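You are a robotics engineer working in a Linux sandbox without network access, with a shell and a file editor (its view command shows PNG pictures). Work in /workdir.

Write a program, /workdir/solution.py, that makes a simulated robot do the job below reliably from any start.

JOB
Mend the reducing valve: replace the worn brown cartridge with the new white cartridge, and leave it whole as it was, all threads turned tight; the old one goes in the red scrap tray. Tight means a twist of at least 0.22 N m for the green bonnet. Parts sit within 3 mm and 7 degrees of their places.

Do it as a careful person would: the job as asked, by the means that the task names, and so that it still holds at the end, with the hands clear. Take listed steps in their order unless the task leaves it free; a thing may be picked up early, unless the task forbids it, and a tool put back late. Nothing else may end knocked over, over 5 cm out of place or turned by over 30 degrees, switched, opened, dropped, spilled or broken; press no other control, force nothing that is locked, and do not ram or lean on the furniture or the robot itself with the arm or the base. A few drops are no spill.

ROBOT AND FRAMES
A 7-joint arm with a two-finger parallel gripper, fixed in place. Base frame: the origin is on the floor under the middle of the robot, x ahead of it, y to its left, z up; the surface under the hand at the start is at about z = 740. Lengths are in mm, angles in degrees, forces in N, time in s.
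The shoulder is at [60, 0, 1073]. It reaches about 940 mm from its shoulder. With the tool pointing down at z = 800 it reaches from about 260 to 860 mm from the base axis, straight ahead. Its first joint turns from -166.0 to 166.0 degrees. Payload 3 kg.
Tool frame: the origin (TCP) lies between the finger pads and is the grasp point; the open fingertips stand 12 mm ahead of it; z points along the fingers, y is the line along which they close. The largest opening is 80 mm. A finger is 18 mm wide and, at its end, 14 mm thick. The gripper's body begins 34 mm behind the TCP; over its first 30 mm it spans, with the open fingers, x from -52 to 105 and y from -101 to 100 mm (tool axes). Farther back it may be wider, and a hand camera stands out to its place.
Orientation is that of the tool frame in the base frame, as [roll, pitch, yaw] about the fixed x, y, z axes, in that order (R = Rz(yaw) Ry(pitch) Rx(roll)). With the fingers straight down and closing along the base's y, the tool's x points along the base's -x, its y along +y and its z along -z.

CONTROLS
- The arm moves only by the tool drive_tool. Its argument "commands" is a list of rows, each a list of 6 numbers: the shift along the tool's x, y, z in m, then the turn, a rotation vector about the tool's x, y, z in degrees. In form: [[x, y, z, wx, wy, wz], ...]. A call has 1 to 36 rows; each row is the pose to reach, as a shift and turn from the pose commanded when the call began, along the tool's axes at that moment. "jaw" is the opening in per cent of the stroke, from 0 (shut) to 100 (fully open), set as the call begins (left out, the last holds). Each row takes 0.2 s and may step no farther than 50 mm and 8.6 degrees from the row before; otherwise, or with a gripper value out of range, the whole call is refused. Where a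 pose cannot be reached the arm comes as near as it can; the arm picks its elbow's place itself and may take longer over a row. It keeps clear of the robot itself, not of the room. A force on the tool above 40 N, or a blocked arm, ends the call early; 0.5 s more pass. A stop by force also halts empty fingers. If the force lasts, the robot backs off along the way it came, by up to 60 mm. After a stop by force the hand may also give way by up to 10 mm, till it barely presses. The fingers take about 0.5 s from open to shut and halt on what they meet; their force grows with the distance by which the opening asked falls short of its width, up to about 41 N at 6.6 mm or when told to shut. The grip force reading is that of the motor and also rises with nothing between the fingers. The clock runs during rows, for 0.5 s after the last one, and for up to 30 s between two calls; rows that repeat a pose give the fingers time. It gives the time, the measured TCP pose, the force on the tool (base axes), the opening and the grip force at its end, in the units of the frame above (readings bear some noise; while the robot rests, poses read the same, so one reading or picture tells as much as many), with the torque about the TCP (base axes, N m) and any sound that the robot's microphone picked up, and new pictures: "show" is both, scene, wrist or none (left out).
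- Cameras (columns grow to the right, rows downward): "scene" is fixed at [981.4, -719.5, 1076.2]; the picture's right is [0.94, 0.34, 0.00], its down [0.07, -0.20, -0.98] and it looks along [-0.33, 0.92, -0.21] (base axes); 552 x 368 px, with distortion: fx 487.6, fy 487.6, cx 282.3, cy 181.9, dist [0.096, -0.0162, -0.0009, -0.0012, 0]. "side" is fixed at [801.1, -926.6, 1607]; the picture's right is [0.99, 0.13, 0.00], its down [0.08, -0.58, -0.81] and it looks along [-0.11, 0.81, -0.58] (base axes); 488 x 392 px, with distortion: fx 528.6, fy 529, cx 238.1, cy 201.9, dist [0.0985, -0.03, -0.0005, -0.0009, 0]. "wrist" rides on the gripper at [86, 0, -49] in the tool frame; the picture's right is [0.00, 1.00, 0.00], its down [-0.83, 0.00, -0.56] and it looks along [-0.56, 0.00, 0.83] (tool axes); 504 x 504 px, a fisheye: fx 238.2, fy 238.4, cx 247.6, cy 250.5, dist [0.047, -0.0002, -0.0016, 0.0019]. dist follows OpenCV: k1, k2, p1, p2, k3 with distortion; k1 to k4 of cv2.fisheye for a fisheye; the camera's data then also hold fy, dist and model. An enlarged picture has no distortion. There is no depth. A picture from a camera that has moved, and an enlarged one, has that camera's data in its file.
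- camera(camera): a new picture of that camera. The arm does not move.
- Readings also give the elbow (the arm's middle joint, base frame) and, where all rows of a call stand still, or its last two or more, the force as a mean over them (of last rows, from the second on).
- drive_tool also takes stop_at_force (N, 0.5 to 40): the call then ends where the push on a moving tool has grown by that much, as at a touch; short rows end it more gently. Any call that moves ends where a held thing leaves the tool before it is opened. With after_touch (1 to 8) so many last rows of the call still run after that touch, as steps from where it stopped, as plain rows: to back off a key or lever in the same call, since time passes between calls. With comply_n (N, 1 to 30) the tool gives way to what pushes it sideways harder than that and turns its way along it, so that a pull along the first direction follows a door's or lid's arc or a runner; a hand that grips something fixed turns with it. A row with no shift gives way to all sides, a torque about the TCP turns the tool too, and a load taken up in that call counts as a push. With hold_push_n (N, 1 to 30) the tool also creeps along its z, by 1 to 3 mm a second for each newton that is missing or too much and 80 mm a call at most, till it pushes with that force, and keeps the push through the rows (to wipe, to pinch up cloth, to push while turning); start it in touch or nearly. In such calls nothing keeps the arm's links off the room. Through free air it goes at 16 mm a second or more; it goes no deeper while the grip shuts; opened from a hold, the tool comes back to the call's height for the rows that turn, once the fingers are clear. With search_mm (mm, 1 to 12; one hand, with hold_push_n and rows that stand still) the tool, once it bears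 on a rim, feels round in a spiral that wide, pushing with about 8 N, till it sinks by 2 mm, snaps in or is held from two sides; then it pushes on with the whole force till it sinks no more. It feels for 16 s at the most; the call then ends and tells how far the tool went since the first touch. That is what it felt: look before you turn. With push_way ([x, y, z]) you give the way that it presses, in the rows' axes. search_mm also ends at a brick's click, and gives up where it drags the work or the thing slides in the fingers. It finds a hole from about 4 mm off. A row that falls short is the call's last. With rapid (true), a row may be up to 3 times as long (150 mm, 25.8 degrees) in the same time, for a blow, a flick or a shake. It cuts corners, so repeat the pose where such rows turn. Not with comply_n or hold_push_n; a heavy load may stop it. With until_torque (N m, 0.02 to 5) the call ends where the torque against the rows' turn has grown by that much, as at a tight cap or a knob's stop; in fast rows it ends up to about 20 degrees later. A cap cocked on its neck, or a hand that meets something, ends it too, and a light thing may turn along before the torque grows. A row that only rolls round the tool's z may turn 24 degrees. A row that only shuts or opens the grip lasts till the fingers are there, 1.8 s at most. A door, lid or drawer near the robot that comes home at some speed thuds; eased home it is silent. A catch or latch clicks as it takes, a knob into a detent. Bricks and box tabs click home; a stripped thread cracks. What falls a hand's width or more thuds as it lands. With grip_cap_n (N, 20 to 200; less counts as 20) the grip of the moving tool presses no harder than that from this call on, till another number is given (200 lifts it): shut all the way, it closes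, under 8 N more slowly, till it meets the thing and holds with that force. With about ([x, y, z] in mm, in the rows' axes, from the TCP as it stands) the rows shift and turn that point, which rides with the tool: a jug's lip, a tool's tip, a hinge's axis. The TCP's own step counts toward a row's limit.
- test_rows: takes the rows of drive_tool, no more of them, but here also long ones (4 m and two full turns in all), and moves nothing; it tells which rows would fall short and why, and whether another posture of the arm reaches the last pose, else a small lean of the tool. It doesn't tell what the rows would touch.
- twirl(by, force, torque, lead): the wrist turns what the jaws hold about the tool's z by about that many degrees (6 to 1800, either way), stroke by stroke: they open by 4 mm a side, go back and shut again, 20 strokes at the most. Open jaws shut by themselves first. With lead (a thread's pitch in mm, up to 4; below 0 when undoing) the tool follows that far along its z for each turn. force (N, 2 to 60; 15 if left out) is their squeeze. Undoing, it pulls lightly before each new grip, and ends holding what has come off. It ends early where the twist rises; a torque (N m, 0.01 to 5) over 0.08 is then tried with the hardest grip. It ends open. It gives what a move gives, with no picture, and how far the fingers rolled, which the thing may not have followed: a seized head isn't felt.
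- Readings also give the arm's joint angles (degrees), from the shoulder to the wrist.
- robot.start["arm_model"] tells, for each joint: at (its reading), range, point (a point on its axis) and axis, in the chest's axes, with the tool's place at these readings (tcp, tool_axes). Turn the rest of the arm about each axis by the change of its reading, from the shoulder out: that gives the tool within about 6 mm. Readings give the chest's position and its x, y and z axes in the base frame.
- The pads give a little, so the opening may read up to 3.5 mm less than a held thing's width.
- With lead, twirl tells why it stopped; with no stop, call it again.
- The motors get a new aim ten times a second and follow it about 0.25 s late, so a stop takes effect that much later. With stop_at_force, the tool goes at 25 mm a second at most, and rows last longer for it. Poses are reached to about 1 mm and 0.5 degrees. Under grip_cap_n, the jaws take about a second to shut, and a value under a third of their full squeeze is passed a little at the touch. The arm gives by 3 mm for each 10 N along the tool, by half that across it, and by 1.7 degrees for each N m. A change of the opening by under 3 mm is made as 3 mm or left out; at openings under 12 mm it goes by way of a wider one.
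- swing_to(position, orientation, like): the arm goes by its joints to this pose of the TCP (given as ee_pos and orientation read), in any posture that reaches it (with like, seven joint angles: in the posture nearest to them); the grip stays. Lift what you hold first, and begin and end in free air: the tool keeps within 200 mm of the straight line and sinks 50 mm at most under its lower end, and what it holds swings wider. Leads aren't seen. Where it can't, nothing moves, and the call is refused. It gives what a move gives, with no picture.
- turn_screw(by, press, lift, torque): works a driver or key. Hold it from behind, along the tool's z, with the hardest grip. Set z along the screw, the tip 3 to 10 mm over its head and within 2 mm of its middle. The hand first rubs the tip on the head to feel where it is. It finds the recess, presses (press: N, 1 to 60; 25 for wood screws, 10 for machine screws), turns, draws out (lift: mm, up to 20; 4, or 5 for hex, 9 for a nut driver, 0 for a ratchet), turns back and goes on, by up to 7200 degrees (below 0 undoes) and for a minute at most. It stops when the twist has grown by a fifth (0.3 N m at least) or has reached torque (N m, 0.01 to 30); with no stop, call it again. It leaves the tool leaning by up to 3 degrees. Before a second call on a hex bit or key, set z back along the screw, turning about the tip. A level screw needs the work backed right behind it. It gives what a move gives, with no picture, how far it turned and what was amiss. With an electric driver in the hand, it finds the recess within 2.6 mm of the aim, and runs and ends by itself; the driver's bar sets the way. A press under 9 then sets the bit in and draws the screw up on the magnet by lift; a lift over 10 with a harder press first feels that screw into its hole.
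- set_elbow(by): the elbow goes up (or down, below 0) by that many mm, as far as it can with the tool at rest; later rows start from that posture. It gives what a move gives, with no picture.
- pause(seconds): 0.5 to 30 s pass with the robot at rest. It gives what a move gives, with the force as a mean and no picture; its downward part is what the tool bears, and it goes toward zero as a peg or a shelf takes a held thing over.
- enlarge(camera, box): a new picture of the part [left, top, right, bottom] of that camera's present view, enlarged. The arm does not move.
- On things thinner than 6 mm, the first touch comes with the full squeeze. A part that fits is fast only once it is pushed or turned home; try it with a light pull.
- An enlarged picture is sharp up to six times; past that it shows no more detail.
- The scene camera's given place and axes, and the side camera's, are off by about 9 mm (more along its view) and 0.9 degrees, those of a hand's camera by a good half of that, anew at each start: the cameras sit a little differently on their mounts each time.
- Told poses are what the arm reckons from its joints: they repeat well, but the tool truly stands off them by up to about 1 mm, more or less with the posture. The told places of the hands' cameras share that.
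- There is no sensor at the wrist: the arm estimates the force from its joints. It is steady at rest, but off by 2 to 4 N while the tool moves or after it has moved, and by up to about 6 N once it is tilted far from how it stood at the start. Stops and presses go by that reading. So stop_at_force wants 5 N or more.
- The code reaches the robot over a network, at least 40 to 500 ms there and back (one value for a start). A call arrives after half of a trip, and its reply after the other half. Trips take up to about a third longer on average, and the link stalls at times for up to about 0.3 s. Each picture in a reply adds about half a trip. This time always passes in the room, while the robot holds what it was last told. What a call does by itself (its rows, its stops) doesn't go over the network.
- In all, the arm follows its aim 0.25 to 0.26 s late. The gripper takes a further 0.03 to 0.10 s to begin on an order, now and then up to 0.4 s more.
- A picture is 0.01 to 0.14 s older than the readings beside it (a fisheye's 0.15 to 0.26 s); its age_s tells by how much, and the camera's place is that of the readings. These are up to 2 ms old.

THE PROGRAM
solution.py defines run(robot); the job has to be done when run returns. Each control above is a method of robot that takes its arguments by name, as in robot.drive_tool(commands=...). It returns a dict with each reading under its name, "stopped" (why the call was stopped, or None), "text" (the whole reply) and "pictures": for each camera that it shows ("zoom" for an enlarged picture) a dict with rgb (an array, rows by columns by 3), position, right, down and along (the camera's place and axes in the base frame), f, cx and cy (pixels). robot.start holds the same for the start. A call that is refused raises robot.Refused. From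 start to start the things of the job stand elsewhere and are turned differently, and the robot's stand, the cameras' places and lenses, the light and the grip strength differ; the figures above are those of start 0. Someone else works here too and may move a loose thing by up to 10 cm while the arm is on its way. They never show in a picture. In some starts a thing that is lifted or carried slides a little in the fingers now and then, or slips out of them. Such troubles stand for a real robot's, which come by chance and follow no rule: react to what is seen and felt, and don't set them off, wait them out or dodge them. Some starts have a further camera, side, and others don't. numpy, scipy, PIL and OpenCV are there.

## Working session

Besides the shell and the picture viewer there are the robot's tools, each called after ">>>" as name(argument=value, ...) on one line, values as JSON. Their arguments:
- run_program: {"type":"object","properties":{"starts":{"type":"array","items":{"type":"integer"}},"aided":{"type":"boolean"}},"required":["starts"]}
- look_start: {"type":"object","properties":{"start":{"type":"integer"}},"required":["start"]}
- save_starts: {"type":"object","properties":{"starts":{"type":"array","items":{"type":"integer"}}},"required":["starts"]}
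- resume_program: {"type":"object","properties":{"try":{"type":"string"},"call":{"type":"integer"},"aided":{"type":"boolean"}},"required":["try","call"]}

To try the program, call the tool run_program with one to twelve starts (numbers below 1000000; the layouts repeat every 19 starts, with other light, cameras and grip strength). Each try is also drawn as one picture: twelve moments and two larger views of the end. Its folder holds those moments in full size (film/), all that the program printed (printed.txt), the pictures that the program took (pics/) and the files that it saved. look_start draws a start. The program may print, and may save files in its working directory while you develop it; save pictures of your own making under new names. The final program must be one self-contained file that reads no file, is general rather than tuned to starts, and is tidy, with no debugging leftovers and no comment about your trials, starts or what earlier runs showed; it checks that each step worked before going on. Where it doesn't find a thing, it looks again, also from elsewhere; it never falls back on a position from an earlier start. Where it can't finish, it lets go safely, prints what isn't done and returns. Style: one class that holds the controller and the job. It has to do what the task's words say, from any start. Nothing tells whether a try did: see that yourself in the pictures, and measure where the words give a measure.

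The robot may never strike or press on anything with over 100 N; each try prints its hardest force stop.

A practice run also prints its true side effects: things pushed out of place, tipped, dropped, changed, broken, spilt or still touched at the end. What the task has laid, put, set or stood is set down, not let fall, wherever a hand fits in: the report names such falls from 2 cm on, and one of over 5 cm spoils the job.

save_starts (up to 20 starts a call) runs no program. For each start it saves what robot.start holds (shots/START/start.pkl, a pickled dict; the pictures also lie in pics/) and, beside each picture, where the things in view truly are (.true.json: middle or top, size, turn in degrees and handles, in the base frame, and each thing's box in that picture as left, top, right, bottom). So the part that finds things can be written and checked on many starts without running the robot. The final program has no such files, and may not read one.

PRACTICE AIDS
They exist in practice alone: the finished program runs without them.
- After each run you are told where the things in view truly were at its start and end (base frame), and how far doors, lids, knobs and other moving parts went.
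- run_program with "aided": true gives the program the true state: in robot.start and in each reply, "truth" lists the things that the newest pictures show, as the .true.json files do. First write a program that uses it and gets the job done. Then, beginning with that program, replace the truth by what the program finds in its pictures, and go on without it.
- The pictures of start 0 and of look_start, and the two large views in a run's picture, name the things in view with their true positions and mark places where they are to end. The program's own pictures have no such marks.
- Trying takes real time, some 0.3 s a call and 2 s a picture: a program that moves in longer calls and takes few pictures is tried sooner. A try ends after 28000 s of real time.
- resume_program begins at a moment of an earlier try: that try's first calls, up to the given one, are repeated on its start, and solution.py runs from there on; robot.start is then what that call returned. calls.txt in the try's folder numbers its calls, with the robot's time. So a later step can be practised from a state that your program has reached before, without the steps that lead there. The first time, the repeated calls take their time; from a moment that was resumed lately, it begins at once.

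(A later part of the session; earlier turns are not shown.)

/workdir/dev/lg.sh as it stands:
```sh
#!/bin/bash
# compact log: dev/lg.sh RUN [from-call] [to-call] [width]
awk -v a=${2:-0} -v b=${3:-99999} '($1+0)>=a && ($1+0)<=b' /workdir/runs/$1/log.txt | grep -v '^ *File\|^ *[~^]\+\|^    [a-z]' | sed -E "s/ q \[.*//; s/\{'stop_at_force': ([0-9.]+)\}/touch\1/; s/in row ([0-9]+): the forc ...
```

>>> run_program(starts=[60,63,68,69,70,71,72,73], aided=true)

```text
start 60: the program ran to its end; ended at 1201 s after 530 calls; force stops 0; side effects: none; picture: runs/033_start60/film.png
truly, at the start (base frame, mm): reducing valve body middle [585.0, 192.0, 788.0], turned -32.0 degrees; white cartridge middle [730.0, -27.0, 775.0], turned -2.0 degrees; yellow scale ring middle [585.0, 192.0, 898.0], turned -32.0 degrees; green bonnet middle [585.0, 192.0, 864.0], turned -32.0 degrees; red setting knob middle [585.0, 192.0, 913.0], turned -32.0 degrees; red scrap tray top [440.0, 388.0, 753.0], turned -47.0 degrees; red scrap tray middle [440.0, 388.0, 764.0], turned -47.0 degrees
truly, at the end (base frame, mm): reducing valve body middle [585.0, 192.0, 788.0], turned -32.0 degrees; white cartridge middle [586.0, 192.0, 829.0], turned 20.0 degrees; yellow scale ring middle [585.0, 191.0, 898.0], turned 73.0 degrees; green bonnet middle [585.0, 192.0, 864.0], turned -104.0 degrees; red setting knob middle [585.0, 192.0, 913.0], turned 171.0 degrees; worn brown cartridge middle [440.0, 388.0, 779.0], turned -10.0 degrees; red scrap tray top [440.0, 388.0, 753.0], turned -47.0 degrees; grey kitting board middle [694.0, 255.0, 744.0], turned -47.0 degrees; red scrap tray middle [440.0, 388.0, 764.0], turned -47.0 degrees; leaflet middle [673.0,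 510.0, 882.0], turned -47.0 degrees
Done: the new cartridge is in, the valve is whole and tight, and the worn one is in the tray.

start 63: the program ran to its end; ended at 851 s after 406 calls; force stops 1, the hardest at 40 N; side effects: none; picture: runs/033_start63/film.png
truly, at the start (base frame, mm): reducing valve body middle [644.0, 431.0, 788.0], turned -31.0 degrees; white cartridge middle [742.0, 253.0, 775.0], turned 8.0 degrees; yellow scale ring middle [644.0, 431.0, 898.0], turned -31.0 degrees; green bonnet middle [644.0, 431.0, 864.0], turned -31.0 degrees; red setting knob middle [644.0, 431.0, 913.0], turned -31.0 degrees; red scrap tray top [447.0, 537.0, 753.0], turned -42.0 degrees
truly, at the end (base frame, mm): reducing valve body middle [644.0, 431.0, 788.0], turned -31.0 degrees; white cartridge middle [645.0, 432.0, 829.0], turned 24.0 degrees; yellow scale ring middle [644.0, 432.0, 898.0], turned -1.0 degrees; green bonnet middle [644.0, 431.0, 864.0], turned -102.0 degrees; red setting knob middle [644.0, 431.0, 913.0], turned -47.0 degrees; worn brown cartridge middle [447.0, 537.0, 779.0], turned -13.0 degrees; red scrap tray top [447.0, 537.0, 753.0], turned -42.0 degrees; grey kitting board middle [710.0, 425.0, 744.0], turned -42.0 degrees; leaflet middle [670.0, 677.0, 882.0], turned -42.0 degrees; red scrap tray middle [447.0, 537.0, 764.0], turned -42.0 degrees
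Done: the new cartridge is in, the valve is whole and tight, and the worn one is in the tray.

start 68: the program ran to its end; ended at 982 s after 434 calls; force stops 0; side effects: none; picture: runs/033_start68/film.png
truly, at the start (base frame, mm): reducing valve body middle [712.0, 182.0, 788.0], turned -54.0 degrees; white cartridge middle [788.0, 286.0, 775.0], turned -149.0 degrees; yellow scale ring middle [712.0, 182.0, 898.0], turned -54.0 degrees; green bonnet middle [712.0, 182.0, 864.0], turned -54.0 degrees; red setting knob middle [712.0, 182.0, 913.0], turned -54.0 degrees; red scrap tray top [561.0, 439.0, 753.0], turned -47.0 degrees; red scrap tray middle [561.0, 439.0, 764.0], turned -47.0 degrees
truly, at the end (base frame, mm): reducing valve body middle [712.0, 182.0, 788.0], turned -54.0 degrees; white cartridge middle [713.0, 182.0, 829.0], turned -155.0 degrees; yellow scale ring middle [712.0, 182.0, 898.0], turned -69.0 degrees; green bonnet middle [712.0, 182.0, 864.0], turned -126.0 degrees; red setting knob middle [712.0, 182.0, 913.0], turned -54.0 degrees; worn brown cartridge middle [560.0, 441.0, 779.0], turned -28.0 degrees; red scrap tray top [561.0, 439.0, 753.0], turned -47.0 degrees; grey kitting board middle [815.0, 307.0, 744.0], turned -47.0 degrees; red scrap tray middle [561.0, 439.0, 764.0], turned -47.0 degrees; leaflet middle [794.0, 561.0, 882.0], turned -47.0 degrees
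Done: the new cartridge is in, the valve is whole and tight, and the worn one is in the tray.

start 69: the program ran to its end; ended at 1339 s after 532 calls; force stops 1, the hardest at 40 N; side effects: none; picture: runs/033_start69/film.png
truly, at the start (base frame, mm): reducing valve body middle [702.0, 194.0, 788.0], turned -75.0 degrees; white cartridge middle [803.0, -10.0, 775.0], turned 9.0 degrees; yellow scale ring middle [702.0, 194.0, 898.0], turned -75.0 degrees; green bonnet middle [702.0, 194.0, 864.0], turned -75.0 degrees; red setting knob middle [702.0, 194.0, 913.0], turned -75.0 degrees; red scrap tray top [474.0, 404.0, 753.0], turned -44.0 degrees
truly, at the end (base frame, mm): reducing valve body middle [702.0, 194.0, 788.0], turned -74.0 degrees; white cartridge middle [702.0, 195.0, 829.0], turned 23.0 degrees; brass spring cup middle [601.0, 229.0, 759.0], turned 28.0 degrees; yellow scale ring middle [702.0, 194.0, 898.0], turned -165.0 degrees; green bonnet middle [702.0, 194.0, 864.0], turned -70.0 degrees; red setting knob middle [702.0, 194.0, 913.0], turned -75.0 degrees; worn brown cartridge middle [475.0, 406.0, 779.0], turned -47.0 degrees; red scrap tray top [474.0, 404.0, 753.0], turned -44.0 degrees; grey kitting board middle [734.0, 285.0, 744.0], turned -44.0 degrees; leaflet middle [701.0, 538.0, 882.0], turned -44.0 degrees; red scrap tray middle [474.0, 404.0, 764.0], turned -44.0 degrees
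Done: the new cartridge is in, the valve is whole and tight, and the worn one is in the tray.

start 70: the program ran to its end; ended at 1448 s after 577 calls; force stops 1, the hardest at 40 N; side effects: none; picture: runs/033_start70/film.png
truly, at the start (base frame, mm): reducing valve body middle [709.0, 205.0, 788.0], turned -53.0 degrees; white cartridge middle [854.0, 110.0, 775.0], turned 24.0 degrees; yellow scale ring middle [709.0, 205.0, 898.0], turned -53.0 degrees; green bonnet middle [709.0, 205.0, 864.0], turned -53.0 degrees; red setting knob middle [709.0, 205.0, 913.0], turned -53.0 degrees; red scrap tray top [491.0, 414.0, 753.0], turned -47.0 degrees; red scrap tray middle [491.0, 414.0, 764.0], turned -47.0 degrees
truly, at the end (base frame, mm): reducing valve body middle [709.0, 205.0, 788.0], turned -53.0 degrees; white cartridge middle [710.0, 205.0, 829.0], turned 108.0 degrees; yellow scale ring middle [710.0, 204.0, 898.0], turned -39.0 degrees; green bonnet middle [709.0, 205.0, 864.0], turned 132.0 degrees; red setting knob middle [709.0, 205.0, 913.0], turned -53.0 degrees; worn brown cartridge middle [492.0, 418.0, 779.0], turned -21.0 degrees; red scrap tray top [491.0, 414.0, 753.0], turned -47.0 degrees; grey kitting board middle [745.0, 281.0, 744.0], turned -47.0 degrees; leaflet middle [725.0, 535.0, 882.0], turned -47.0 degrees; red scrap tray middle [491.0, 414.0, 764.0], turned -47.0 degrees
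Done: the new cartridge is in, the valve is whole and tight, and the worn one is in the tray.

start 71: the program ran to its end; ended at 991 s after 455 calls; force stops 0; side effects: none; picture: runs/033_start71/film.png
truly, at the start (base frame, mm): reducing valve body middle [629.0, 142.0, 788.0], turned -41.0 degrees; white cartridge middle [836.0, 93.0, 775.0], turned -22.0 degrees; yellow scale ring middle [629.0, 142.0, 898.0], turned -41.0 degrees; green bonnet middle [629.0, 142.0, 864.0], turned -41.0 degrees; red setting knob middle [629.0, 142.0, 913.0], turned -41.0 degrees; red scrap tray top [470.0, 363.0, 753.0], turned -47.0 degrees
truly, at the end (base frame, mm): reducing valve body middle [629.0, 142.0, 788.0], turned -41.0 degrees; white cartridge middle [630.0, 142.0, 829.0], turned -15.0 degrees; yellow scale ring middle [630.0, 142.0, 898.0], turned -42.0 degrees; green bonnet middle [629.0, 142.0, 864.0], turned -7.0 degrees; red setting knob middle [629.0, 142.0, 913.0], turned -43.0 degrees; worn brown cartridge middle [469.0, 365.0, 779.0], turned -13.0 degrees; red scrap tray top [470.0, 363.0, 753.0], turned -47.0 degrees; grey kitting board middle [724.0, 232.0, 744.0], turned -47.0 degrees; red scrap tray middle [470.0, 363.0, 764.0], turned -47.0 degrees; leaflet middle [702.0, 486.0, 882.0], turned -47.0 degrees
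Done: the new cartridge is in, the valve is whole and tight, and the worn one is in the tray.

start 72: the program ran to its end; ended at 1539 s after 576 calls; force stops 0; side effects: none; picture: runs/033_start72/film.png
truly, at the start (base frame, mm): reducing valve body middle [632.0, 269.0, 788.0], turned -77.0 degrees; white cartridge middle [717.0, 26.0, 775.0], turned 51.0 degrees; yellow scale ring middle [632.0, 269.0, 898.0], turned -77.0 degrees; green bonnet middle [632.0, 269.0, 864.0], turned -77.0 degrees; red setting knob middle [632.0, 269.0, 913.0], turned -77.0 degrees; red scrap tray top [456.0, 418.0, 753.0], turned -44.0 degrees; red scrap tray middle [456.0, 418.0, 764.0], turned -44.0 degrees
truly, at the end (base frame, mm): reducing valve body middle [633.0, 269.0, 788.0], turned -77.0 degrees; white cartridge middle [633.0, 269.0, 829.0], turned 134.0 degrees; yellow scale ring middle [633.0, 270.0, 898.0], turned -77.0 degrees; green bonnet middle [633.0, 269.0, 865.0], turned -132.0 degrees; red setting knob middle [633.0, 269.0, 913.0], turned -97.0 degrees; worn brown cartridge middle [457.0, 421.0, 779.0], turned 146.0 degrees; red scrap tray top [456.0, 419.0, 753.0], turned -44.0 degrees; grey kitting board middle [716.0, 300.0, 744.0], turned -44.0 degrees; leaflet middle [682.0, 553.0, 882.0], turned -44.0 degrees; red scrap tray middle [456.0, 419.0, 764.0], turned -44.0 degrees
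Done: the new cartridge is in, the valve is whole and tight, and the worn one is in the tray.

start 73: the program ran to its end; ended at 649 s after 245 calls; force stops 0; side effects: rv spring is still touched; picture: runs/033_start73/film.png
truly, at the start (base frame, mm): reducing valve body middle [667.0, 210.0, 788.0], turned -77.0 degrees; white cartridge middle [858.0, -72.0, 775.0], turned 75.0 degrees; yellow scale ring middle [667.0, 210.0, 898.0], turned -77.0 degrees; green bonnet middle [667.0, 210.0, 864.0], turned -77.0 degrees; red setting knob middle [667.0, 210.0, 913.0], turned -77.0 degrees; red scrap tray top [536.0, 390.0, 753.0], turned -48.0 degrees; red scrap tray middle [536.0, 390.0, 764.0], turned -48.0 degrees
truly, at the end (base frame, mm): reducing valve body middle [667.0, 210.0, 788.0], turned -77.0 degrees; white cartridge middle [858.0, -72.0, 775.0], turned 75.0 degrees; blue slip ring middle [667.0, 210.0, 835.0], turned -77.0 degrees; brass spring cup middle [812.0, 113.0, 759.0], turned -88.0 degrees; yellow scale ring middle [536.0, 225.0, 753.0], turned -161.0 degrees; green bonnet middle [775.0, 250.0, 798.0], turned -153.0 degrees; red setting knob middle [801.0, 187.0, 759.0], turned 8.0 degrees; worn brown cartridge middle [667.0, 210.0, 829.0], turned -77.0 degrees; red scrap tray top [536.0, 390.0, 753.0], turned -48.0 degrees; grey kitting board middle [787.0, 254.0, 744.0], turned -48.0 degrees; leaflet middle [770.0, 509.0, 882.0], turned -48.0 degrees
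Not done, as the spring was not found. Not yet in place: worn cartridge, new cartridge, spring, spring cup, bonnet, scale ring, setting knob.
```

```bash
cd /workdir; python3 dev/dd.py 033_; echo; grep -n "cup" runs/033_start69/log.txt | sed -E 's/ +/ /g' | cut -c1-220 | tail -30
```

```text
start60 120 spring foot 0 d 112 lean -60 | 52°.13(T90) 71°.13(T90) 87°.52 G-5.4/-50 !fingers missed the spring 88°.51 G-10.5/-50
start60 271 spring foot 0 d 152 lean -50 | 88°.54 G-12.3/-20 87°.59 G0.5/0 88°.54 G6.6/28 0°.75 3°.78 !setting knob is not at its place
start63 127 spring foot 0 d 87 lean -50 | 
start63 128 spring foot 0 d 177 lean -50 | 
start63 205 slip slipped | 48°.14(T0) 1°.57 1°.62
start68 120 spring foot 0 d 99 lean 42 | 80°.65(T90) G-13.8/0 90°.60 G6.8/28
start68 251 spring foot 0 d 160 lean -50 | 88°.64 G6.0/15 0°.79 1°.76
start69 120 spring foot 0 d 157 lean -50 | 90°.54 G3.9/0 85°.54 G6.8/28
start69 264 spring foot 0 d 114 lean -50 | 89°.59 G-9.2/-35 !fingers missed the spring 90°.55 G-14.9/-35 !fingers missed the spring 90°.54 G-20.0/-20 90°.55 G5.8/28 2°.71
start70 121 spring foot 0 d 156 lean 42 | 89°.58 !bonnet is not at its place G2.2/0 88°.57 G7.5/28
start70 388 spring foot 0 d 188 lean -50 | 88°.60 G4.3/0 87°.56 G7.6/28 0°.77(T180)
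start71 94 bonnet slipped | 0°.63
start71 134 spring foot 0 d 182 lean -60 | 89°.70 G-15.3/-35 88°.59 G7.2/28
start71 262 spring foot 0 d 143 lean -50 | 75°.20(T90) 0°.00(T90) 87°.61 G7.7/28 1°.73
start72 121 spring foot 0 d 149 lean 42 | 90°.37 89°.44 15°.13(T90) 38°.26(T90) 72°.17(T90) 52°.22(T90) 21°.18(T90) 23°.28(T90) 38°.27(T90) 0°.00(T90) 0°.00(T90) G-21.6/15
start72 229 spring slipped | 90°.50 G-19.7/15 88°.53 G6.4/28 1°.72(T180)
start72 299 worn slipped | 114°.14(T71) 71°.53 G7.6/28 !new cartridge is not home
start72 405 spring foot 0 d 188 lean -50 | 3°.76(T178) !setting knob is not at its place
start73 118 spring foot 0 d 196 lean 42 | 35°.12(T90) 0°.00(T90) 53°.19(T90) 25°.08(T90) 75°.23(T90) 0°.00(T90) 73°.09(T90) 0°.00(T90) 12°.12(T90) 73°.23(T90) 76°.08(T90) 46°.21(T90) 44°.05(T90) 22°.14(T90) !spring was not found

54: 97 233 PULL_OFF cup
56: 99 237 PICK cup
57: 99 237 take cup [702.2 194.5 878.7] rating 9.6 room 9.6 yaw 62 lean 0 w 31.8 open 49 sq 1 pr 1
58:104 246 grip cup True 31.7 32.8 F [0.4, 1.9, 0.8] off [0.5 0. 0.6] q [4.2, 35.3, 14.4, 98.3, -11.4, 47.9, -38.1]
63:112 264 locate cup 1 [713.3 12.6 749.2] shift [ 0.8 0.1 -0. ] score 0.76 true [713. 12. 749.] tilt 0 ERR [0.3 0.6 0.2]
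214:354 902 PICK cup
215:356 909 locate cup 1 [713.1 12.7 749.2] shift [-0.2 0. -0. ] score 0.74 true [713. 12. 749.] tilt 0 ERR [0.1 0.7 0.2]
216:356 909 take cup [713.1 12.7 762.7] rating 11.7 room 12.0 yaw 76 lean 0 w 31.8 open 52 sq 1 pr 1
217:361 918 grip cup True 31.7 33.1 F [0.6, 3.5, -0.5] off [-0.7 0.1 0. ] q [-18.2, 47.1, 20.3, 100.5, -24.9, 36.8, -59.6]
219:362 921 SEAT cup
221:365 925 hold cup [-0. -0. 13.5] -> [-0. -0. 13.9] score 0.34 gap 31.7 true [703. 195. 886.] tilt 1 ERR [1. 0.9 0.3]
223:369 933 FIND cup
224:369 933 EXAMINE cup [703.7 195.8 875.3]
225:375 944 pose cup at [703.7 195.8 875.3] -> [703.6 196.1 865.5] slope 2 head 44 score 0.73 true [704. 195. 865.] tilt 1 ERR [-0.2 1.3 0. ] cpu 0.4
228:375 944 SECURE cup
```

```bash
cd /workdir; dev/lg.sh 033_start73 110 160 200 | head -30; grep -E "stroke|until_torque" runs/033_start72/log.txt | tail -12 | sed -E 's/ +/ /g' | cut -c1-200;  grep "pose bonnet" runs/033_start72/log.txt | tail -3
```

```text
110 246 locate cup 1 [813.3 113.4 748.6] shift [0.8 0.9 0. ] score 0.80 true [812. 113. 749.] tilt 0 ERR [ 1.3 0.4 -0.4]
110 246 PULL_OFF spring
112 250 locate body 1 [668.1 210.6 748.6] shift [0.6 0.8 0. ] score 0.50 true [667. 210. 749.] tilt 0 ERR [ 1.1 0.6 -0.4]
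112 250 PICK spring
112 250 take spring [667.4 209.8 863.6] rating 11.1 room 11.1 yaw 64 lean 0 w 23.4 open 43 sq 1 pr 1
116 257 grip spring True 24.1 31.4 F [1.1, -0.5, 0.0] off [0.1 0.2 0.6]
116 257 holds [ 0.2 -0. 29.6] [ 0. 0. -1.] lean 0 True
118 263 DROP spring [672.1 13.7] foot 0 d 196 lean 42
122 274 FIND spring
122 274 EXAMINE spring [664.2 13. 766.2]
128 284 pose spring at [664.2 13. 766.1] -> [637.3 34.7 763.1] slope 35 head -103 score 0.12 true [103. 17. 135.] tilt 90 (old) ERR [532.1 8. 621.1] cpu 8.9
128 284 SURVEY
135 309 sightings spring [675. 227.5 769.2] [725. 305. 824.2] [772.5 342.5 769.2] [652.5 195. 824.2] true [103. 17. 135.] tilt 90
135 309 EXAMINE spring [675. 227.5 769.2]
141 324 pose spring at [675. 227.5 769.2] -> [675. 227.5 769.2] slope 0 head 0 score 0.00 true [103. 17. 135.] tilt 90 ERR [572. 210.5 634.2] cpu 9.4
141 324 EXAMINE spring [725. 305. 824.2]
147 343 pose spring at [725. 305. 824.2] -> [743.2 329. 808.1] slope 53 head 37 score 0.19 true [103. 17. 135.] tilt 90 ERR [651.4 320.5 663.3] cpu 9.0
147 343 EXAMINE spring [667.4 209.8 852.2]
153 361 pose spring at [667.4 209.8 852.1] -> [664.3 206.4 859.8] slope 25 head 114 score 0.08 true [103. 17. 135.] tilt 90 ERR [558.4 196.1 719.7] cpu 10.2
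153 361 MEASURE_VALVE
153 361 locate body 3 [667.6 210.9 748.9] shift [0.2 1.1 0.3] score 0.75 true [667. 210. 749.] tilt 0 ERR [ 0.6 0.9 -0.1]
153 361 EXAMINE spring [772.5 342.5 769.2]
159 382 pose spring at [772.5 342.5 769.2] -> [756.9 359.9 765.9] slope 75 head 42 score 0.23 true [103. 17. 135.] tilt 90 ERR [666.5 354.2 619.2] cpu 9.9
159 382 EXAMINE spring [652.5 195. 824.2]
504 1383 stroke -2 True F [1.8, -0.1, -0.8] M [-0.14, 0.21, 0.09] off [ 0. -0.1 -0. ]
505 1384 stroke -2 True F [1.5, -0.8, -1.4] M [-0.14, 0.22, -0.03] off [ 0. -0.1 -0. ]
509 1394 drive {'until_torque': 0.3} 36 [633.2, 268.1, 883.4] [179.9, 0.1, -25.8] F [0.5, 0.7, -1.5] M [-0.35, 0.22, -0.11] gap 43.2 42.1 in row 8: the torque grew by the amount asked; the commanded p
509 1394 stroke -210 False F [0.5, 0.7, -1.5] M [-0.35, 0.22, -0.11] off [0. 0. 0.]
510 1396 stroke -2 True F [1.2, 1.2, -1.5] M [-0.47, 0.12, -0.05] off [0. 0. 0.]
511 1397 stroke -2 True F [0.8, 0.7, -1.6] M [-0.43, 0.2, -0.14] off [ 0. -0.1 0. ]
512 1398 stroke -2 True F [0.6, 0.2, -1.9] M [-0.27, 0.25, -0.1] off [ 0. -0.1 -0.1]
513 1400 stroke -2 True F [0.9, 0.5, -1.7] M [-0.24, 0.31, -0.05] off [ 0. -0.1 -0.1]
514 1401 stroke -2 True F [0.9, 0.8, -1.5] M [-0.27, 0.08, 0.04] off [ 0. -0.1 -0.1]
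515 1402 stroke -2 True F [0.9, 0.6, -1.3] M [-0.21, 0.07, 0.23] off [ 0. -0.1 -0.1]
516 1404 stroke -2 True F [0.7, 0.5, -1.5] M [-0.27, 0.07, 0.22] off [ 0. -0.1 -0. ]
517 1405 stroke -2 True F [0.8, 0.7, -1.1] M [-0.34, 0.03, 0.32] off [ 0. -0.1 -0. ]
460 1280  pose bonnet at [632.4 269.6 871.7] -> [632.4 268.5 823.2] slope 0 head -51 score 0.59 true [633. 269. 823.] tilt 0 ERR [-0.5 -0.7  0.1] cpu 0.6
524 1418  pose bonnet at [632.4 269.6 863.7] -> [632.3 268.6 815.3] slope 0 head -59 score 0.62 true [633. 269. 816.] tilt 0 ERR [-0.6 -0.6 -0.8] cpu 0.6
```

```bash
cd /workdir; dev/lg.sh 033_start69 362 440 230 | head -70
```

```text
362 921 SEAT cup
364 925 locate body 1 [702.6 195.6 749.2] shift [ 0.1 -0.1 0. ] score 0.42 true [702. 195. 749.] tilt 0 ERR [0.6 0.6 0.2]
365 925 hold cup [-0. -0. 13.5] -> [-0. -0. 13.9] score 0.34 gap 31.7 true [703. 195. 886.] tilt 1 ERR [1. 0.9 0.3]
368 932 drive touch7 12 [704.0, 195.8, 879.0] [-179.9, -0.1, -118.4] F [2.7, 1.9, 0.4] M [-0.22, 0.32, 0.28] gap 31.7 32.9 r11 
369 933 FIND cup
369 933 EXAMINE cup [703.7 195.8 875.3]
375 944 pose cup at [703.7 195.8 875.3] -> [703.6 196.1 865.5] slope 2 head 44 score 0.73 true [704. 195. 865.] tilt 1 ERR [-0.2 1.3 0. ] cpu 0.4
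375 944 MEASURE_VALVE
375 944 locate body 3 [702.6 195.7 748.8] shift [ 0.1 -0. -0.4] score 0.51 true [702. 195. 749.] tilt 0 ERR [ 0.6 0.7 -0.2]
375 944 SECURE cup
375 944 PICK bonnet
377 950 locate bonnet 1 [612.2 100.2 749.2] shift [-0.2 -0.1 -0. ] score 0.61 true [612. 99. 749.] tilt 0 ERR [0.2 1.2 0.2]
377 950 take bonnet [612.2 100.2 817.2] rating 12.0 room 12.0 yaw 55 lean 0 w 43.0 open 63 sq 1 pr 1
382 960 drive {'jaw': 0.0} 1 [611.7, 100.7, 817.7] [179.9, -0.2, -125.0] F [1.6, 0.7, -1.0] M [0.07, 0.26, -0.03] gap 43.3 33.3 in row 1: the force on the tool passed its limit at 40 N (the readi 
383 961 grip bonnet True 43.3 32.7 F [1.9, 0.6, -1.6] off [0. 0. 0.]
383 961 holds [ 0.2 -0. 68.5] [ 0. 0. -1.] lean 0 True
384 963 SEAT bonnet
386 967 locate body 1 [702.3 195.6 749.2] shift [-0.3 -0.1 0. ] score 0.42 true [702. 195. 749.] tilt 0 ERR [0.3 0.6 0.2]
387 967 hold bonnet [ 0.2 -0. 68.5] -> [ 0.2 -0. 68.5] score 0.25 gap 43.5 true [702. 195. 900.] tilt 1 ERR [1.5 1.5 1.2]
392 982 FIND bonnet
392 982 EXAMINE bonnet [702.6 195.7 872.2]
398 993 pose bonnet at [702.6 195.7 872.2] -> [702.9 200. 846.7] slope 1 head -117 score 0.10 true [706. 179. 891.] tilt 3 ERR [ -3.4 20.4 -44.6] cpu 9.3
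398 993 SURVEY
405 1019 sightings bonnet [740. 182.5 845.1] [802.5 152.5 790.1] [792.5 227.5 790.1] [845. 97.5 790.1] true [709. 172. 822.] tilt 30
405 1019 EXAMINE bonnet [740. 182.5 845.1]
411 1032 pose bonnet at [740. 182.5 845.1] -> [705. 155.8 931.7] slope 136 head 52 score 0.11 true [709. 172. 822.] tilt 30 ERR [16.7 10.5 35.4] cpu 9.4
411 1032 EXAMINE bonnet [802.5 152.5 790.1]
417 1052 pose bonnet at [802.5 152.5 790.1] -> [813.7 136.6 767.2] slope 73 head -160 score 0.08 true [709. 172. 822.] tilt 30 ERR [ 60.7 -51.4 -82.6] cpu 9.7
417 1052 EXAMINE bonnet [702.6 195.7 864.2]
423 1072 pose bonnet at [702.6 195.7 864.2] -> [703. 196.1 842.2] slope 29 head -76 score 0.56 true [709. 172. 822.] tilt 30 ERR [-0.3 0.7 5.9] cpu 9.3
423 1072 PICK bonnet
423 1072 take bonnet [710.9 163.7 901.4] rating 11.1 room 12.0 yaw 104 lean 28 w 43.0 open 63 sq 1 pr 1
428 1100 grip bonnet True 42.2 33.1 F [1.9, 1.0, 1.9] off [-0.2 0.1 -0.6]
428 1100 holds [-1.8 -0. 67.4] [ 0. -0. -1.] lean -1 True
430 1106 SEAT bonnet
432 1110 locate body 1 [701.3 195.6 749.2] shift [-1.3 -0.1 0. ] score 0.34 true [702. 195. 749.] tilt 0 ERR [-0.7 0.6 0.2]
433 1110 hold bonnet [-1.8 -0. 67.4] -> [-1.8 -0. 67.4] score 0.18 gap 42.6 true [703. 194. 901.] tilt 0 ERR [1.2 1.9 0.2]
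438 1125 FIND bonnet
438 1125 EXAMINE bonnet [702.6 195.7 872.2]
```

```bash
cd /workdir; dev/lg.sh 033_start72 440 510 200 | head -70; dev/lg.sh 033_start72 330 405 200 | grep -iE "new|press|drive" | head -40
```

```text
440 1231 pose cup at [632.5 269.8 874.8] -> [632.3 270.5 865.1] slope 1 head 67 score 0.77 true [632. 272. 865.] tilt 2 ERR [ 0.4 -1.3 -0.3] cpu 0.4
440 1231 MEASURE_VALVE
440 1231 locate body 3 [632.4 269.6 748.6] shift [ 0. -0. -0.1] score 0.49 true [633. 269. 749.] tilt 0 ERR [-0.6 0.6 -0.4]
440 1231 SECURE cup
440 1231 PICK bonnet
442 1238 locate bonnet 1 [666.3 85.5 748.7] shift [ 0. -0. 0.] score 0.57 true [666. 87. 749.] tilt 0 ERR [ 0.3 -1.5 -0.3]
442 1238 take bonnet [666.3 85.5 816.7] rating 12.0 room 12.0 yaw 53 lean 0 w 43.0 open 63 sq 1 pr 1
446 1247 grip bonnet True 42.5 41.6 F [0.8, 1.0, -1.5] off [ 0.3 -0.1 0.1]
446 1247 holds [ 0.1 0. 68.1] [ 0. 0. -1.] lean 0 True
447 1249 SEAT bonnet
449 1254 locate body 1 [632.3 269.6 748.7] shift [-0.2 0.1 0. ] score 0.38 true [633. 269. 749.] tilt 0 ERR [-0.7 0.6 -0.3]
450 1254 hold bonnet [ 0.1 0. 68.1] -> [ 0.1 0. 68. ] score 0.40 gap 42.5 true [632. 270. 901.] tilt 0 ERR [-0.3 -0.6 -0.6]
454 1268 FIND bonnet
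454 1268 EXAMINE bonnet [632.4 269.6 871.7]
460 1280 pose bonnet at [632.4 269.6 871.7] -> [632.4 268.5 823.2] slope 0 head -51 score 0.59 true [633. 269. 823.] tilt 0 ERR [-0.5 -0.7 0.1] cpu 0.6
460 1280 SECURE bonnet
460 1280 take bonnet [632.4 269.6 891.2] rating 10.6 room 10.6 yaw 70 lean 0 w 43.0 open 62 sq 1 pr 1
464 1291 grip bonnet True 42.5 41.6 F [3.0, -0.5, -0.4] off [ 1.4 -0.3 0. ]
464 1291 holds [ 0.2 0. 68. ] [ 0. 0. -1.] lean 0 True
467 1297 grip bonnet True 43.6 42.2 F [-1.1, -1.9, -0.5] off [-0.1 -1.5 0.2]
468 1301 drive {'until_torque': 0.45999999999999996} 12 [634.0, 267.4, 890.7] [179.7, 0.0, 144.9] F [3.6, -4.3, 1.1] M [-0.16, 0.13, 0.04] gap 43.6 42.0 
468 1301 stroke -210 True F [3.6, -4.3, 1.1] M [-0.16, 0.13, 0.04] off [ 1.6 -2.2 0.7]
471 1309 grip bonnet True 43.6 42.2 F [0.1, 0.0, -0.3] off [ 0. -0.6 -0. ]
472 1312 drive {'until_torque': 0.45999999999999996} 12 [633.5, 267.8, 889.4] [179.8, 0.0, 144.7] F [3.3, -0.3, 0.6] M [-0.08, 0.17, -0.02] gap 43.6 41.8 
472 1312 stroke -210 True F [3.3, -0.3, 0.6] M [-0.08, 0.17, -0.02] off [ 0.7 -0.9 0.5]
475 1319 grip bonnet True 43.6 41.7 F [-0.5, -0.1, -1.4] off [-0.4 -0.2 -0.1]
476 1322 drive {'until_torque': 0.45999999999999996} 12 [633.6, 267.9, 887.9] [179.8, -0.2, 144.9] F [3.5, 1.6, -1.7] M [-0.45, 0.04, -0.05] gap 43.6 42.2 
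476 1322 stroke -210 True F [3.5, 1.6, -1.7] M [-0.45, 0.04, -0.05] off [ 0.6 -0.4 0.2]
479 1330 grip bonnet True 43.6 42.0 F [1.1, 0.9, -1.0] off [-0.2 -0.1 0.2]
480 1334 drive {'until_torque': 0.45999999999999996} 12 [633.6, 268.2, 886.6] [179.6, -0.1, 144.6] F [3.0, -1.3, 1.0] M [0.14, -0.12, -0.06] gap 43.6 42.4 
480 1334 stroke -210 True F [3.0, -1.3, 1.0] M [0.14, -0.12, -0.06] off [0.6 0. 0.1]
483 1341 grip bonnet True 43.6 41.5 F [0.8, 0.4, -1.5] off [-0.5 -0.1 0.1]
484 1345 drive {'until_torque': 0.45999999999999996} 12 [633.5, 267.8, 885.6] [179.9, 0.0, 145.0] F [3.4, -0.2, 0.3] M [-0.25, -0.07, -0.09] gap 43.6 41.6 
484 1345 stroke -210 True F [3.4, -0.2, 0.3] M [-0.25, -0.07, -0.09] off [ 0.4 -0.4 0.2]
487 1352 grip bonnet True 43.6 42.5 F [0.0, -0.7, -1.0] off [-0.1 -0.1 -0.4]
488 1356 drive {'until_torque': 0.45999999999999996} 12 [633.4, 267.9, 883.7] [179.7, -0.2, 145.2] F [0.5, 0.2, -1.9] M [-0.08, 0.24, -0.03] gap 43.6 41.9 
488 1356 stroke -210 True F [0.5, 0.2, -1.9] M [-0.08, 0.24, -0.03] off [ 0.3 -0.2 -0.5]
491 1363 grip bonnet True 43.6 41.9 F [1.2, -0.1, -1.5] off [-0.1 0.1 -0.3]
492 1366 drive {'until_torque': 0.45999999999999996} 6 [633.2, 268.1, 883.5] [179.8, 0.1, -104.8] F [1.5, -0.3, -0.8] M [-0.14, 0.43, -0.12] gap 43.6 42.2 
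492 1366 stroke -100 True F [1.5, -0.3, -0.8] M [-0.14, 0.43, -0.12] off [ 0.1 0.1 -0.1]
493 1368 drive {'until_torque': 0.3} 36 [633.2, 268.1, 883.4] [179.7, 0.1, -112.3] F [0.1, -0.1, -1.2] M [-0.12, -0.02, -0.15] gap 43.6 42.1 in row 4: the torque grew by the amount asked; the commande
493 1368 stroke -110 False F [0.1, -0.1, -1.2] M [-0.12, -0.02, -0.15] off [0. 0. 0.]
494 1369 stroke -2 True F [0.1, 0.1, -0.8] M [-0.1, 0.16, 0.02] off [0. 0. 0.]
495 1370 stroke -2 True F [0.3, 0.2, -0.9] M [0.04, 0.11, -0.19] off [0. 0. 0.]
496 1372 stroke -2 True F [1.0, -0.2, -0.7] M [-0.06, 0.25, -0.08] off [0. 0. 0.]
497 1373 stroke -2 True F [0.2, -0.5, -0.3] M [-0.01, 0.18, 0.07] off [0. 0. 0.]
498 1374 stroke -2 True F [0.7, 0.0, -0.8] M [-0.06, 0.05, 0.07] off [0. 0. 0.]
499 1376 stroke -2 True F [1.0, -0.4, -0.6] M [0.18, 0.23, 0.12] off [0. 0. 0.]
500 1377 stroke -2 True F [0.9, -0.4, -0.4] M [0.07, 0.18, 0.04] off [0. 0. 0.1]
501 1378 stroke -2 True F [1.4, -0.5, 0.0] M [0.07, 0.22, 0.21] off [0. 0. 0.1]
502 1380 stroke -2 True F [1.2, -0.2, 0.1] M [-0.09, 0.24, 0.19] off [ 0. -0.1 0.1]
503 1381 stroke -2 True F [1.6, 0.1, -0.3] M [-0.03, 0.15, 0.11] off [ 0. -0.1 0.1]
504 1383 stroke -2 True F [1.8, -0.1, -0.8] M [-0.14, 0.21, 0.09] off [ 0. -0.1 -0. ]
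505 1384 stroke -2 True F [1.5, -0.8, -1.4] M [-0.14, 0.22, -0.03] off [ 0. -0.1 -0. ]
508 1390 grip bonnet True 43.2 42.2 F [-0.2, 1.0, -0.9] off [-0. 0.1 0.2]
509 1394 drive {'until_torque': 0.3} 36 [633.2, 268.1, 883.4] [179.9, 0.1, -25.8] F [0.5, 0.7, -1.5] M [-0.35, 0.22, -0.11] gap 43.2 42.1 in row 8: the torque grew by the amount asked; the commanded p
509 1394 stroke -210 False F [0.5, 0.7, -1.5] M [-0.35, 0.22, -0.11] off [0. 0. 0.]
510 1396 stroke -2 True F [1.2, 1.2, -1.5] M [-0.47, 0.12, -0.05] off [0. 0. 0.]
337 982 PICK new
339 989 locate new 1 [716.5 25. 748.7] shift [-0.4 -0.1 -0. ] score 0.76 true [717. 26. 749.] tilt 0 ERR [-0.5 -1. -0.3]
339 989 take new [716.5 25. 796.7] rating 11.4 room 12.0 yaw -13 lean 0 w 13.0 open 33 sq 1 pr 1
343 997 grip new True 13.0 41.9 F [-0.1, 0.0, -2.0] off [ 0.1 -0.1 0.2]
344 999 SEAT new
347 1004 hold new [ 0.1 0. 48.2] -> [ 0.1 0. 47.7] score 0.65 gap 13.0 true [631. 269. 843.] tilt 1 ERR [ 0. -0.9 0.5]
350 1016 drive touch25 29 [633.6, 269.9, 852.4] [-179.3, 0.4, -109.7] F [0.0, -1.1, -2.1] M [-0.14, -0.18, 0.05] gap 13.0 41.5 r29 
351 1017 FIND new
351 1017 EXAMINE new [632.2 268.3 828.7]
357 1029 pose new at [632.2 268.3 828.7] -> [632.7 267.5 804.8] slope 4 head 79 score 0.63 true [633. 270. 803.] tilt 4 ERR [ 0. -0.8 0.8] cpu 0.5
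357 1029 SECURE new
357 1029 PRESS new
359 1040 drive touch28 22 [634.4, 269.4, 868.8] [-179.4, 0.2, -109.7] F [-0.8, -0.2, 1.8] M [-0.32, 0.02, 0.17] gap 0.0 32.1 r18 
361 1046 drive touch34 21 [634.3, 270.3, 868.5] [-179.4, 0.2, -109.8] F [-1.2, 0.1, 1.8] M [-0.15, -0.04, 0.1] gap 0.0 32.4 r20 
363 1053 drive touch39 21 [634.6, 270.0, 868.7] [-179.1, 0.3, -109.7] F [-1.2, -0.4, 2.3] M [-0.16, -0.17, -0.04] gap 0.0 32.5 r21 
364 1054 !! in secure RuntimeError the new cartridge is not home
364 1054 FIND new
364 1054 EXAMINE new [632.2 268.3 828.7]
370 1066 pose new at [632.2 268.3 828.7] -> [632.2 267.8 803.8] slope 3 head 50 score 0.61 true [633. 270. 803.] tilt 3 ERR [ 0.1 -1. 0. ] cpu 0.5
370 1066 SECURE new
370 1066 PRESS new
372 1076 drive touch28 21 [633.8, 270.6, 868.4] [-179.0, 0.4, -109.6] F [-1.5, -0.3, 2.0] M [-0.12, -0.15, -0.1] gap 0.0 32.8 r17 
374 1082 drive touch34 20 [634.0, 270.5, 868.3] [-179.1, 0.3, -109.6] F [-2.4, 0.1, 3.8] M [-0.21, 0.12, 0.07] gap 0.0 32.4 r18 
391 1123 drive touch7 25 [633.3, 270.2, 844.4] [-179.8, 0.0, -109.7] F [0.4, 0.1, -1.4] M [-0.11, -0.01, 0.11] gap 43.9 42.5 r24 
```

```bash
cd /workdir; sed -n 1,1p runs/033_start69/calls.txt; awk '$1+0>=385 && $1+0<=394' runs/033_start69/calls.txt | cut -c1-260; ls runs/033_start69/film; python3 - <<'E'
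import cv2,numpy as np
d='runs/033_start69/'
a=cv2.imread(d+'f398_pose_bonnet.jpg'); b=cv2.imread(d+'f423_pose_bonnet.jpg'); c=cv2.imread(d+'f387_hold_bonnet.jpg'); e=cv2.imread(d+'f433_hold_bonnet.jpg'); f=cv2.imread(d+'f432_body.jpg')
cv2.imwrite('/tmp/a.png',np.vstack([np.hstack([c,f,e]),a,b]))
E
```

```text
1 1.3 s drive_tool
385 966.6 s drive_tool
386 967.0 s enlarge
387 967.5 s enlarge
388 969.2 s drive_tool
389 970.6 s drive_tool
390 978.6 s drive_tool
391 980.4 s drive_tool
392 981.7 s drive_tool
393 986.0 s drive_tool
394 986.4 s enlarge
00_0s.png
01_49s.png
02_88s.png
03_145s.png
04_206s.png
05_292s.png
06_433s.png
07_597s.png
08_780s.png
09_979s.png
10_1146s.png
11_1339s.png
```

View /tmp/a.png

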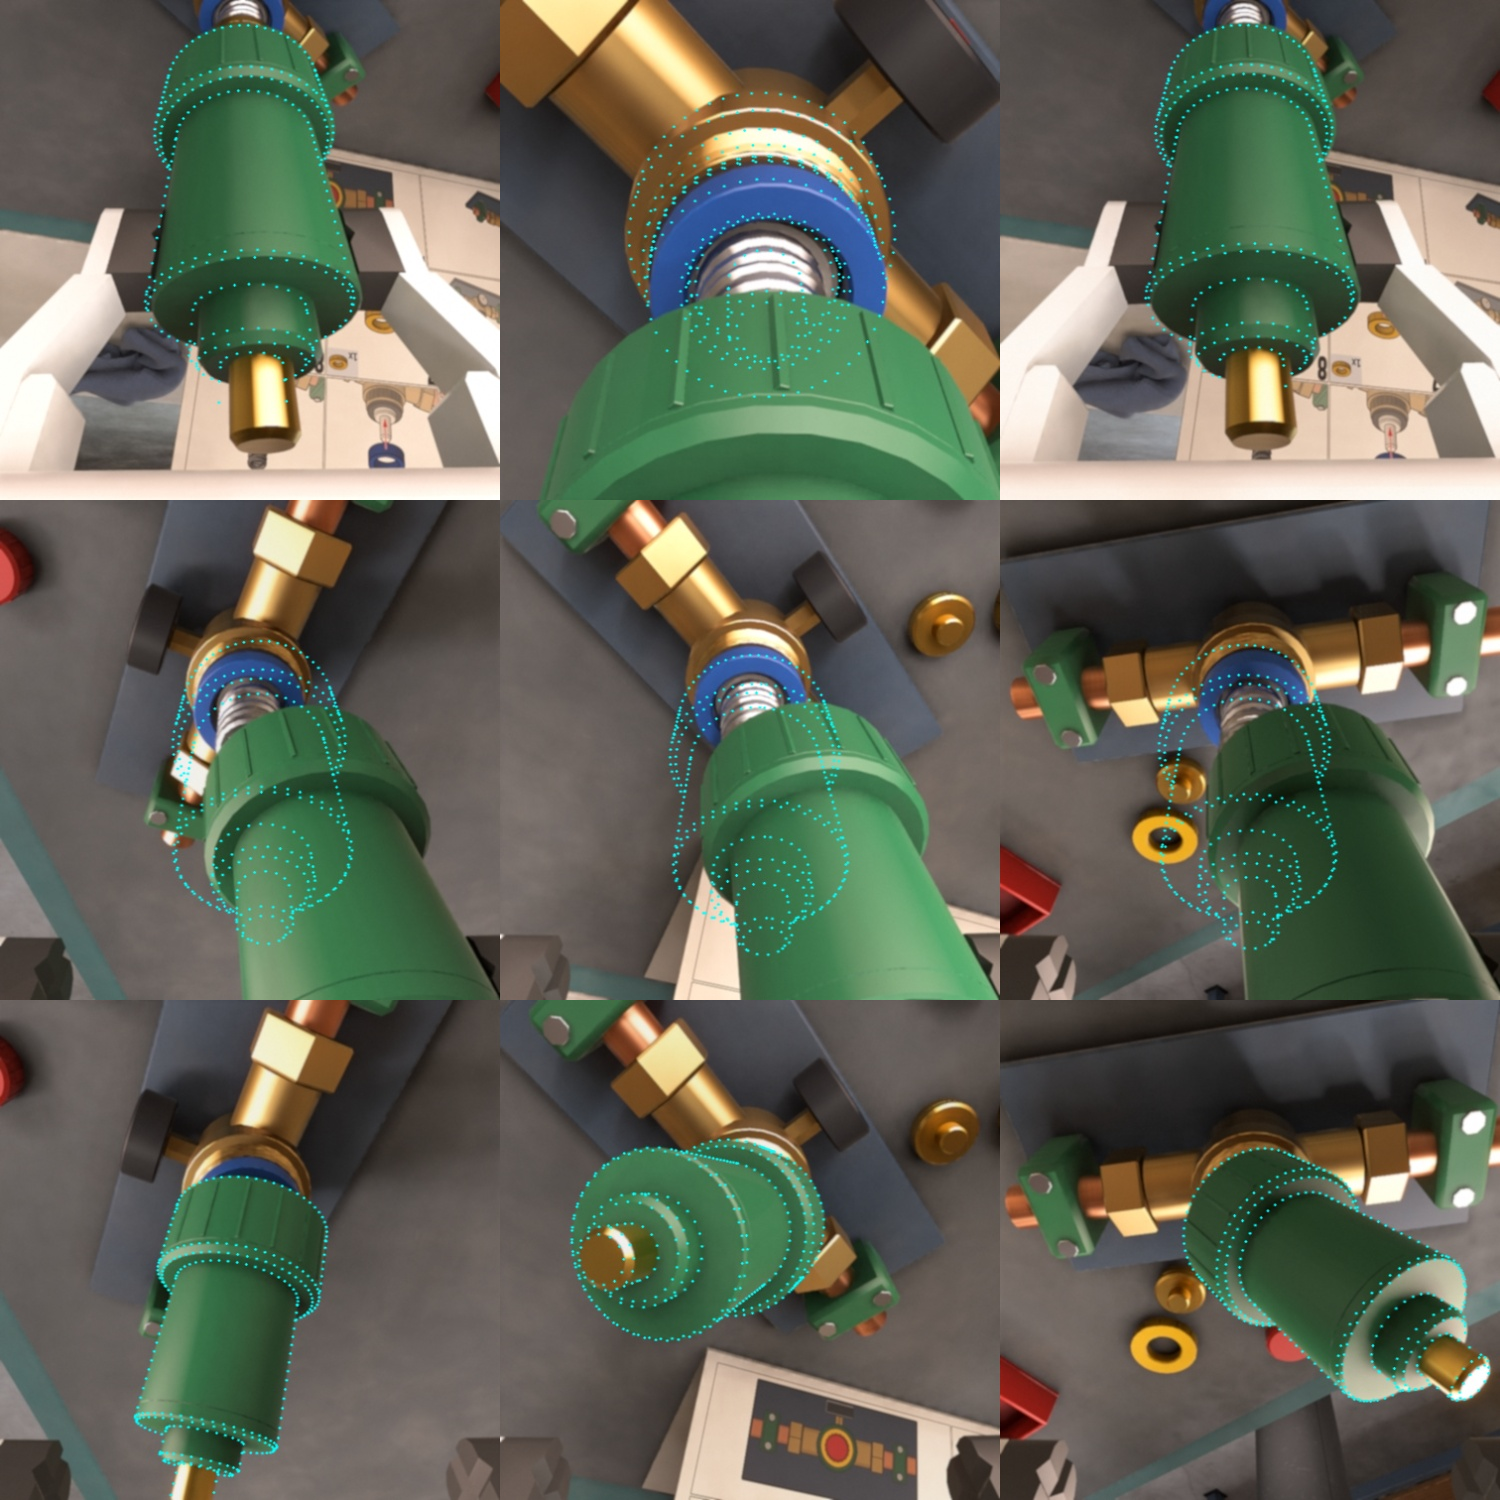

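```bash
cd /workdir; grep -h -B1 -A6 "passed its limit" runs/033_start63/log.txt runs/033_start70/log.txt | sed -E 's/ +/ /g' | cut -c1-200; grep -c "" /dev/null; grep -h "passed its limit" runs/02[6-9]*/log.txt runs/03*/log.txt | sed -E 's/ +/ /g' | cut -c1-170; python3 - <<'E'
import cv2,numpy as np
d='runs/033_start69/'
im=cv2.imread(d+'film/09_979s.png'); print(im.shape)
E
```

```text
291 614 take bonnet [476. 374.6 817.3] rating 12.0 room 12.0 yaw 87 lean 0 w 42.9 open 63 sq 1 pr 1
295 620 drive {'jaw': 0.0} 1 [475.3, 374.9, 817.6] [179.7, 0.0, -92.9] F [-0.1, 1.4, 2.3] M [0.13, 0.11, 0.0] gap 43.3 29.1 in row 1: the force on the tool passed its limit at 40 N (the readi []
296 622 grip bonnet True 43.1 28.5 F [-0.2, 1.6, 2.0] off [-0.3 0. 0. ] q [-10.6, 42.0, 51.9, 121.3, -51.3, 42.3, -11.5]
296 622 holds [ 0.3 -0. 68.3] [ 0. 0. -1.] lean 0 True
297 624 SEAT bonnet
299 628 locate body 1 [644.9 430.8 749.3] shift [ 0. -0.3 0. ] score 0.48 true [644. 431. 749.] tilt 0 ERR [ 0.9 -0.2 0.3]
300 628 hold bonnet [ 0.3 -0. 68.3] -> [ 0.3 0. 67.8] score 0.47 gap 43.1 true [645. 431. 901.] tilt 0 ERR [ 0.6 -0.4 1.5]
305 642 FIND bonnet
--
133 324 take bonnet [524.8 223.2 817.1] rating 12.0 room 12.0 yaw 71 lean 0 w 43.0 open 63 sq 1 pr 1
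137 332 drive {'jaw': 0.0} 1 [524.6, 223.1, 817.9] [-179.9, 0.0, -109.2] F [0.1, 1.3, 1.1] M [-0.16, 0.19, 0.1] gap 42.6 31.5 in row 1: the force on the tool passed its limit at 40 N (the readi []
138 333 grip bonnet True 42.6 31.4 F [0.1, 1.1, 1.1] off [ 0.2 0. -0.1] q [5.0, 22.5, 18.8, 133.5, -16.5, 26.0, -33.4]
138 333 holds [-0. 0. 68.7] [ 0. 0. -1.] lean 0 True
139 335 PARK
139 335 SET_DOWN [800. 25. 749.1] 46.9 0.0
141 344 drive {'stop_at_force': 7.0} 22 [801.1, 25.5, 817.8] [-179.9, 0.0, -133.0] F [1.0, -0.3, 1.6] M [0.01, 0.16, 0.01] gap 42.9 30.6 in row 13: the force on the tool changed by as much as was aske
145 350 locate bonnet 1 [813.3 37. 749.1] shift [13.3 12. 0. ] score 0.09 true [810. 17. 812.] tilt 3 ERR [ 3.3 20. -62.9]
0
209 444 drive {} 22 [637.9, 415.1, 870.9] [-169.3, -46.7, -67.6] F [4.2, 0.4, 0.7] M [-0.04, 0.75, -0.25] gap 31.1 0.0 in row 18: the force on the tool passed its limit a
213 458 drive {} 21 [637.0, 414.6, 836.2] [173.8, 25.2, 120.3] F [2.1, -0.6, -0.8] M [-0.01, 0.38, -0.02] gap 31.1 0.1 in row 21: the force on the tool passed its limit a
218 472 drive {} 3 [634.8, 418.7, 820.3] [-176.3, -19.4, -60.3] F [1.1, 0.3, -2.6] M [-0.28, 0.36, 0.14] gap 31.1 0.1 in row 2: the force on the tool passed its limit at 
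174 444 drive {} 3 [766.2, 343.6, 837.1] [176.5, 14.5, 131.4] F [-1.1, 2.1, -0.5] M [-0.33, 0.1, -0.01] gap 61.0 0.1 in row 2: the force on the tool passed its limit at 4
178 459 drive {} 21 [768.3, 343.9, 849.5] [-169.1, -47.5, -55.6] F [-0.5, -0.8, 1.0] M [0.06, 0.21, -0.02] gap 61.0 0.1 in row 21: the force on the tool passed its limit 
217 580 drive {} 3 [764.5, 348.8, 838.2] [-175.7, -48.6, -50.0] F [-0.3, 1.8, 0.0] M [-0.04, 0.14, -0.31] gap 61.0 0.0 in row 2: the force on the tool passed its limit at
217 491 drive {'stop_at_force': 7.0} 6 [639.7, 115.2, 774.3] [180.0, 0.2, -141.2] F [-1.4, -1.5, 0.8] M [0.1, 0.04, -0.11] gap 49.9 0.0 in row 2: the force on the tool pa
312 646 drive {'jaw': 0.0} 1 [708.9, 204.9, 892.4] [179.9, -0.2, -12.2] F [0.6, 0.7, -0.1] M [-0.03, 0.29, 0.02] gap 43.2 33.3 in row 1: the force on the tool passed its 
336 705 drive {'jaw': 0.0} 1 [709.1, 204.6, 884.9] [179.6, -0.1, -12.7] F [-0.4, 1.1, -0.2] M [-0.07, 0.22, -0.11] gap 43.2 33.8 in row 1: the force on the tool passed it
285 601 drive {'jaw': 0.0} 1 [657.6, 165.6, 892.4] [179.7, -0.2, -14.6] F [-1.5, -2.9, -1.8] M [-0.03, -0.06, 0.16] gap 43.5 35.1 in row 1: the force on the tool passed i
310 602 drive {'jaw': 0.0} 1 [585.3, 191.4, 888.4] [179.7, 0.0, -9.7] F [0.4, -2.4, -1.3] M [0.27, -0.19, -0.15] gap 43.2 31.5 in row 1: the force on the tool passed its 
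354 855 drive {} 29 [818.9, -44.4, 811.3] [-179.9, -51.7, -32.9] F [-0.9, -1.2, 2.6] M [0.07, 0.05, -0.04] gap 43.1 27.9 in row 26: the force on the tool passed its limit
179 389 drive {'stop_at_force': 39} 21 [645.9, 220.4, 868.4] [-179.9, -0.1, -114.3] F [-1.8, -0.2, 3.2] M [-0.07, 0.03, 0.03] gap 0.0 0.0 in row 21: the force on the tool
336 786 drive {'jaw': 0.0} 1 [625.9, 161.8, 761.8] [180.0, 0.0, -118.8] F [1.6, 0.2, -0.6] M [-0.1, 0.12, 0.09] gap 32.9 28.9 in row 1: the force on the tool passed its l
217 638 drive {'stop_at_force': 7.0} 22 [342.8, 327.4, 761.9] [-180.0, 3.0, -130.4] F [-0.4, 0.5, 0.3] M [-0.02, -0.21, 0.0] gap 22.2 32.2 in row 10: the force on the too
392 1142 drive {'stop_at_force': 7.0} 28 [355.6, 346.1, 761.4] [-180.0, 0.3, 49.7] F [0.4, 0.9, 1.6] M [-0.07, -0.19, 0.09] gap 42.9 0.1 in row 28: the force on the tool 
158 392 drive {'jaw': 0.0} 1 [526.7, 408.7, 781.3] [179.7, -0.1, 175.5] F [1.7, 5.3, 8.5] M [0.01, 0.14, -0.08] gap 21.6 1.8 in row 1: the force on the tool passed its li
343 689 drive {'jaw': 0.0} 1 [643.7, 221.4, 888.5] [179.7, 0.0, -9.6] F [0.7, -1.4, -1.9] M [-0.02, 0.16, -0.05] gap 43.6 45.0 in row 1: the force on the tool passed its 
295 620 drive {'jaw': 0.0} 1 [475.3, 374.9, 817.6] [179.7, 0.0, -92.9] F [-0.1, 1.4, 2.3] M [0.13, 0.11, 0.0] gap 43.3 29.1 in row 1: the force on the tool passed its lim
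382 960 drive {'jaw': 0.0} 1 [611.7, 100.7, 817.7] [179.9, -0.2, -125.0] F [1.6, 0.7, -1.0] M [0.07, 0.26, -0.03] gap 43.3 33.3 in row 1: the force on the tool passed its
137 332 drive {'jaw': 0.0} 1 [524.6, 223.1, 817.9] [-179.9, 0.0, -109.2] F [0.1, 1.3, 1.1] M [-0.16, 0.19, 0.1] gap 42.6 31.5 in row 1: the force on the tool passed its l
(400, 640, 3)
```

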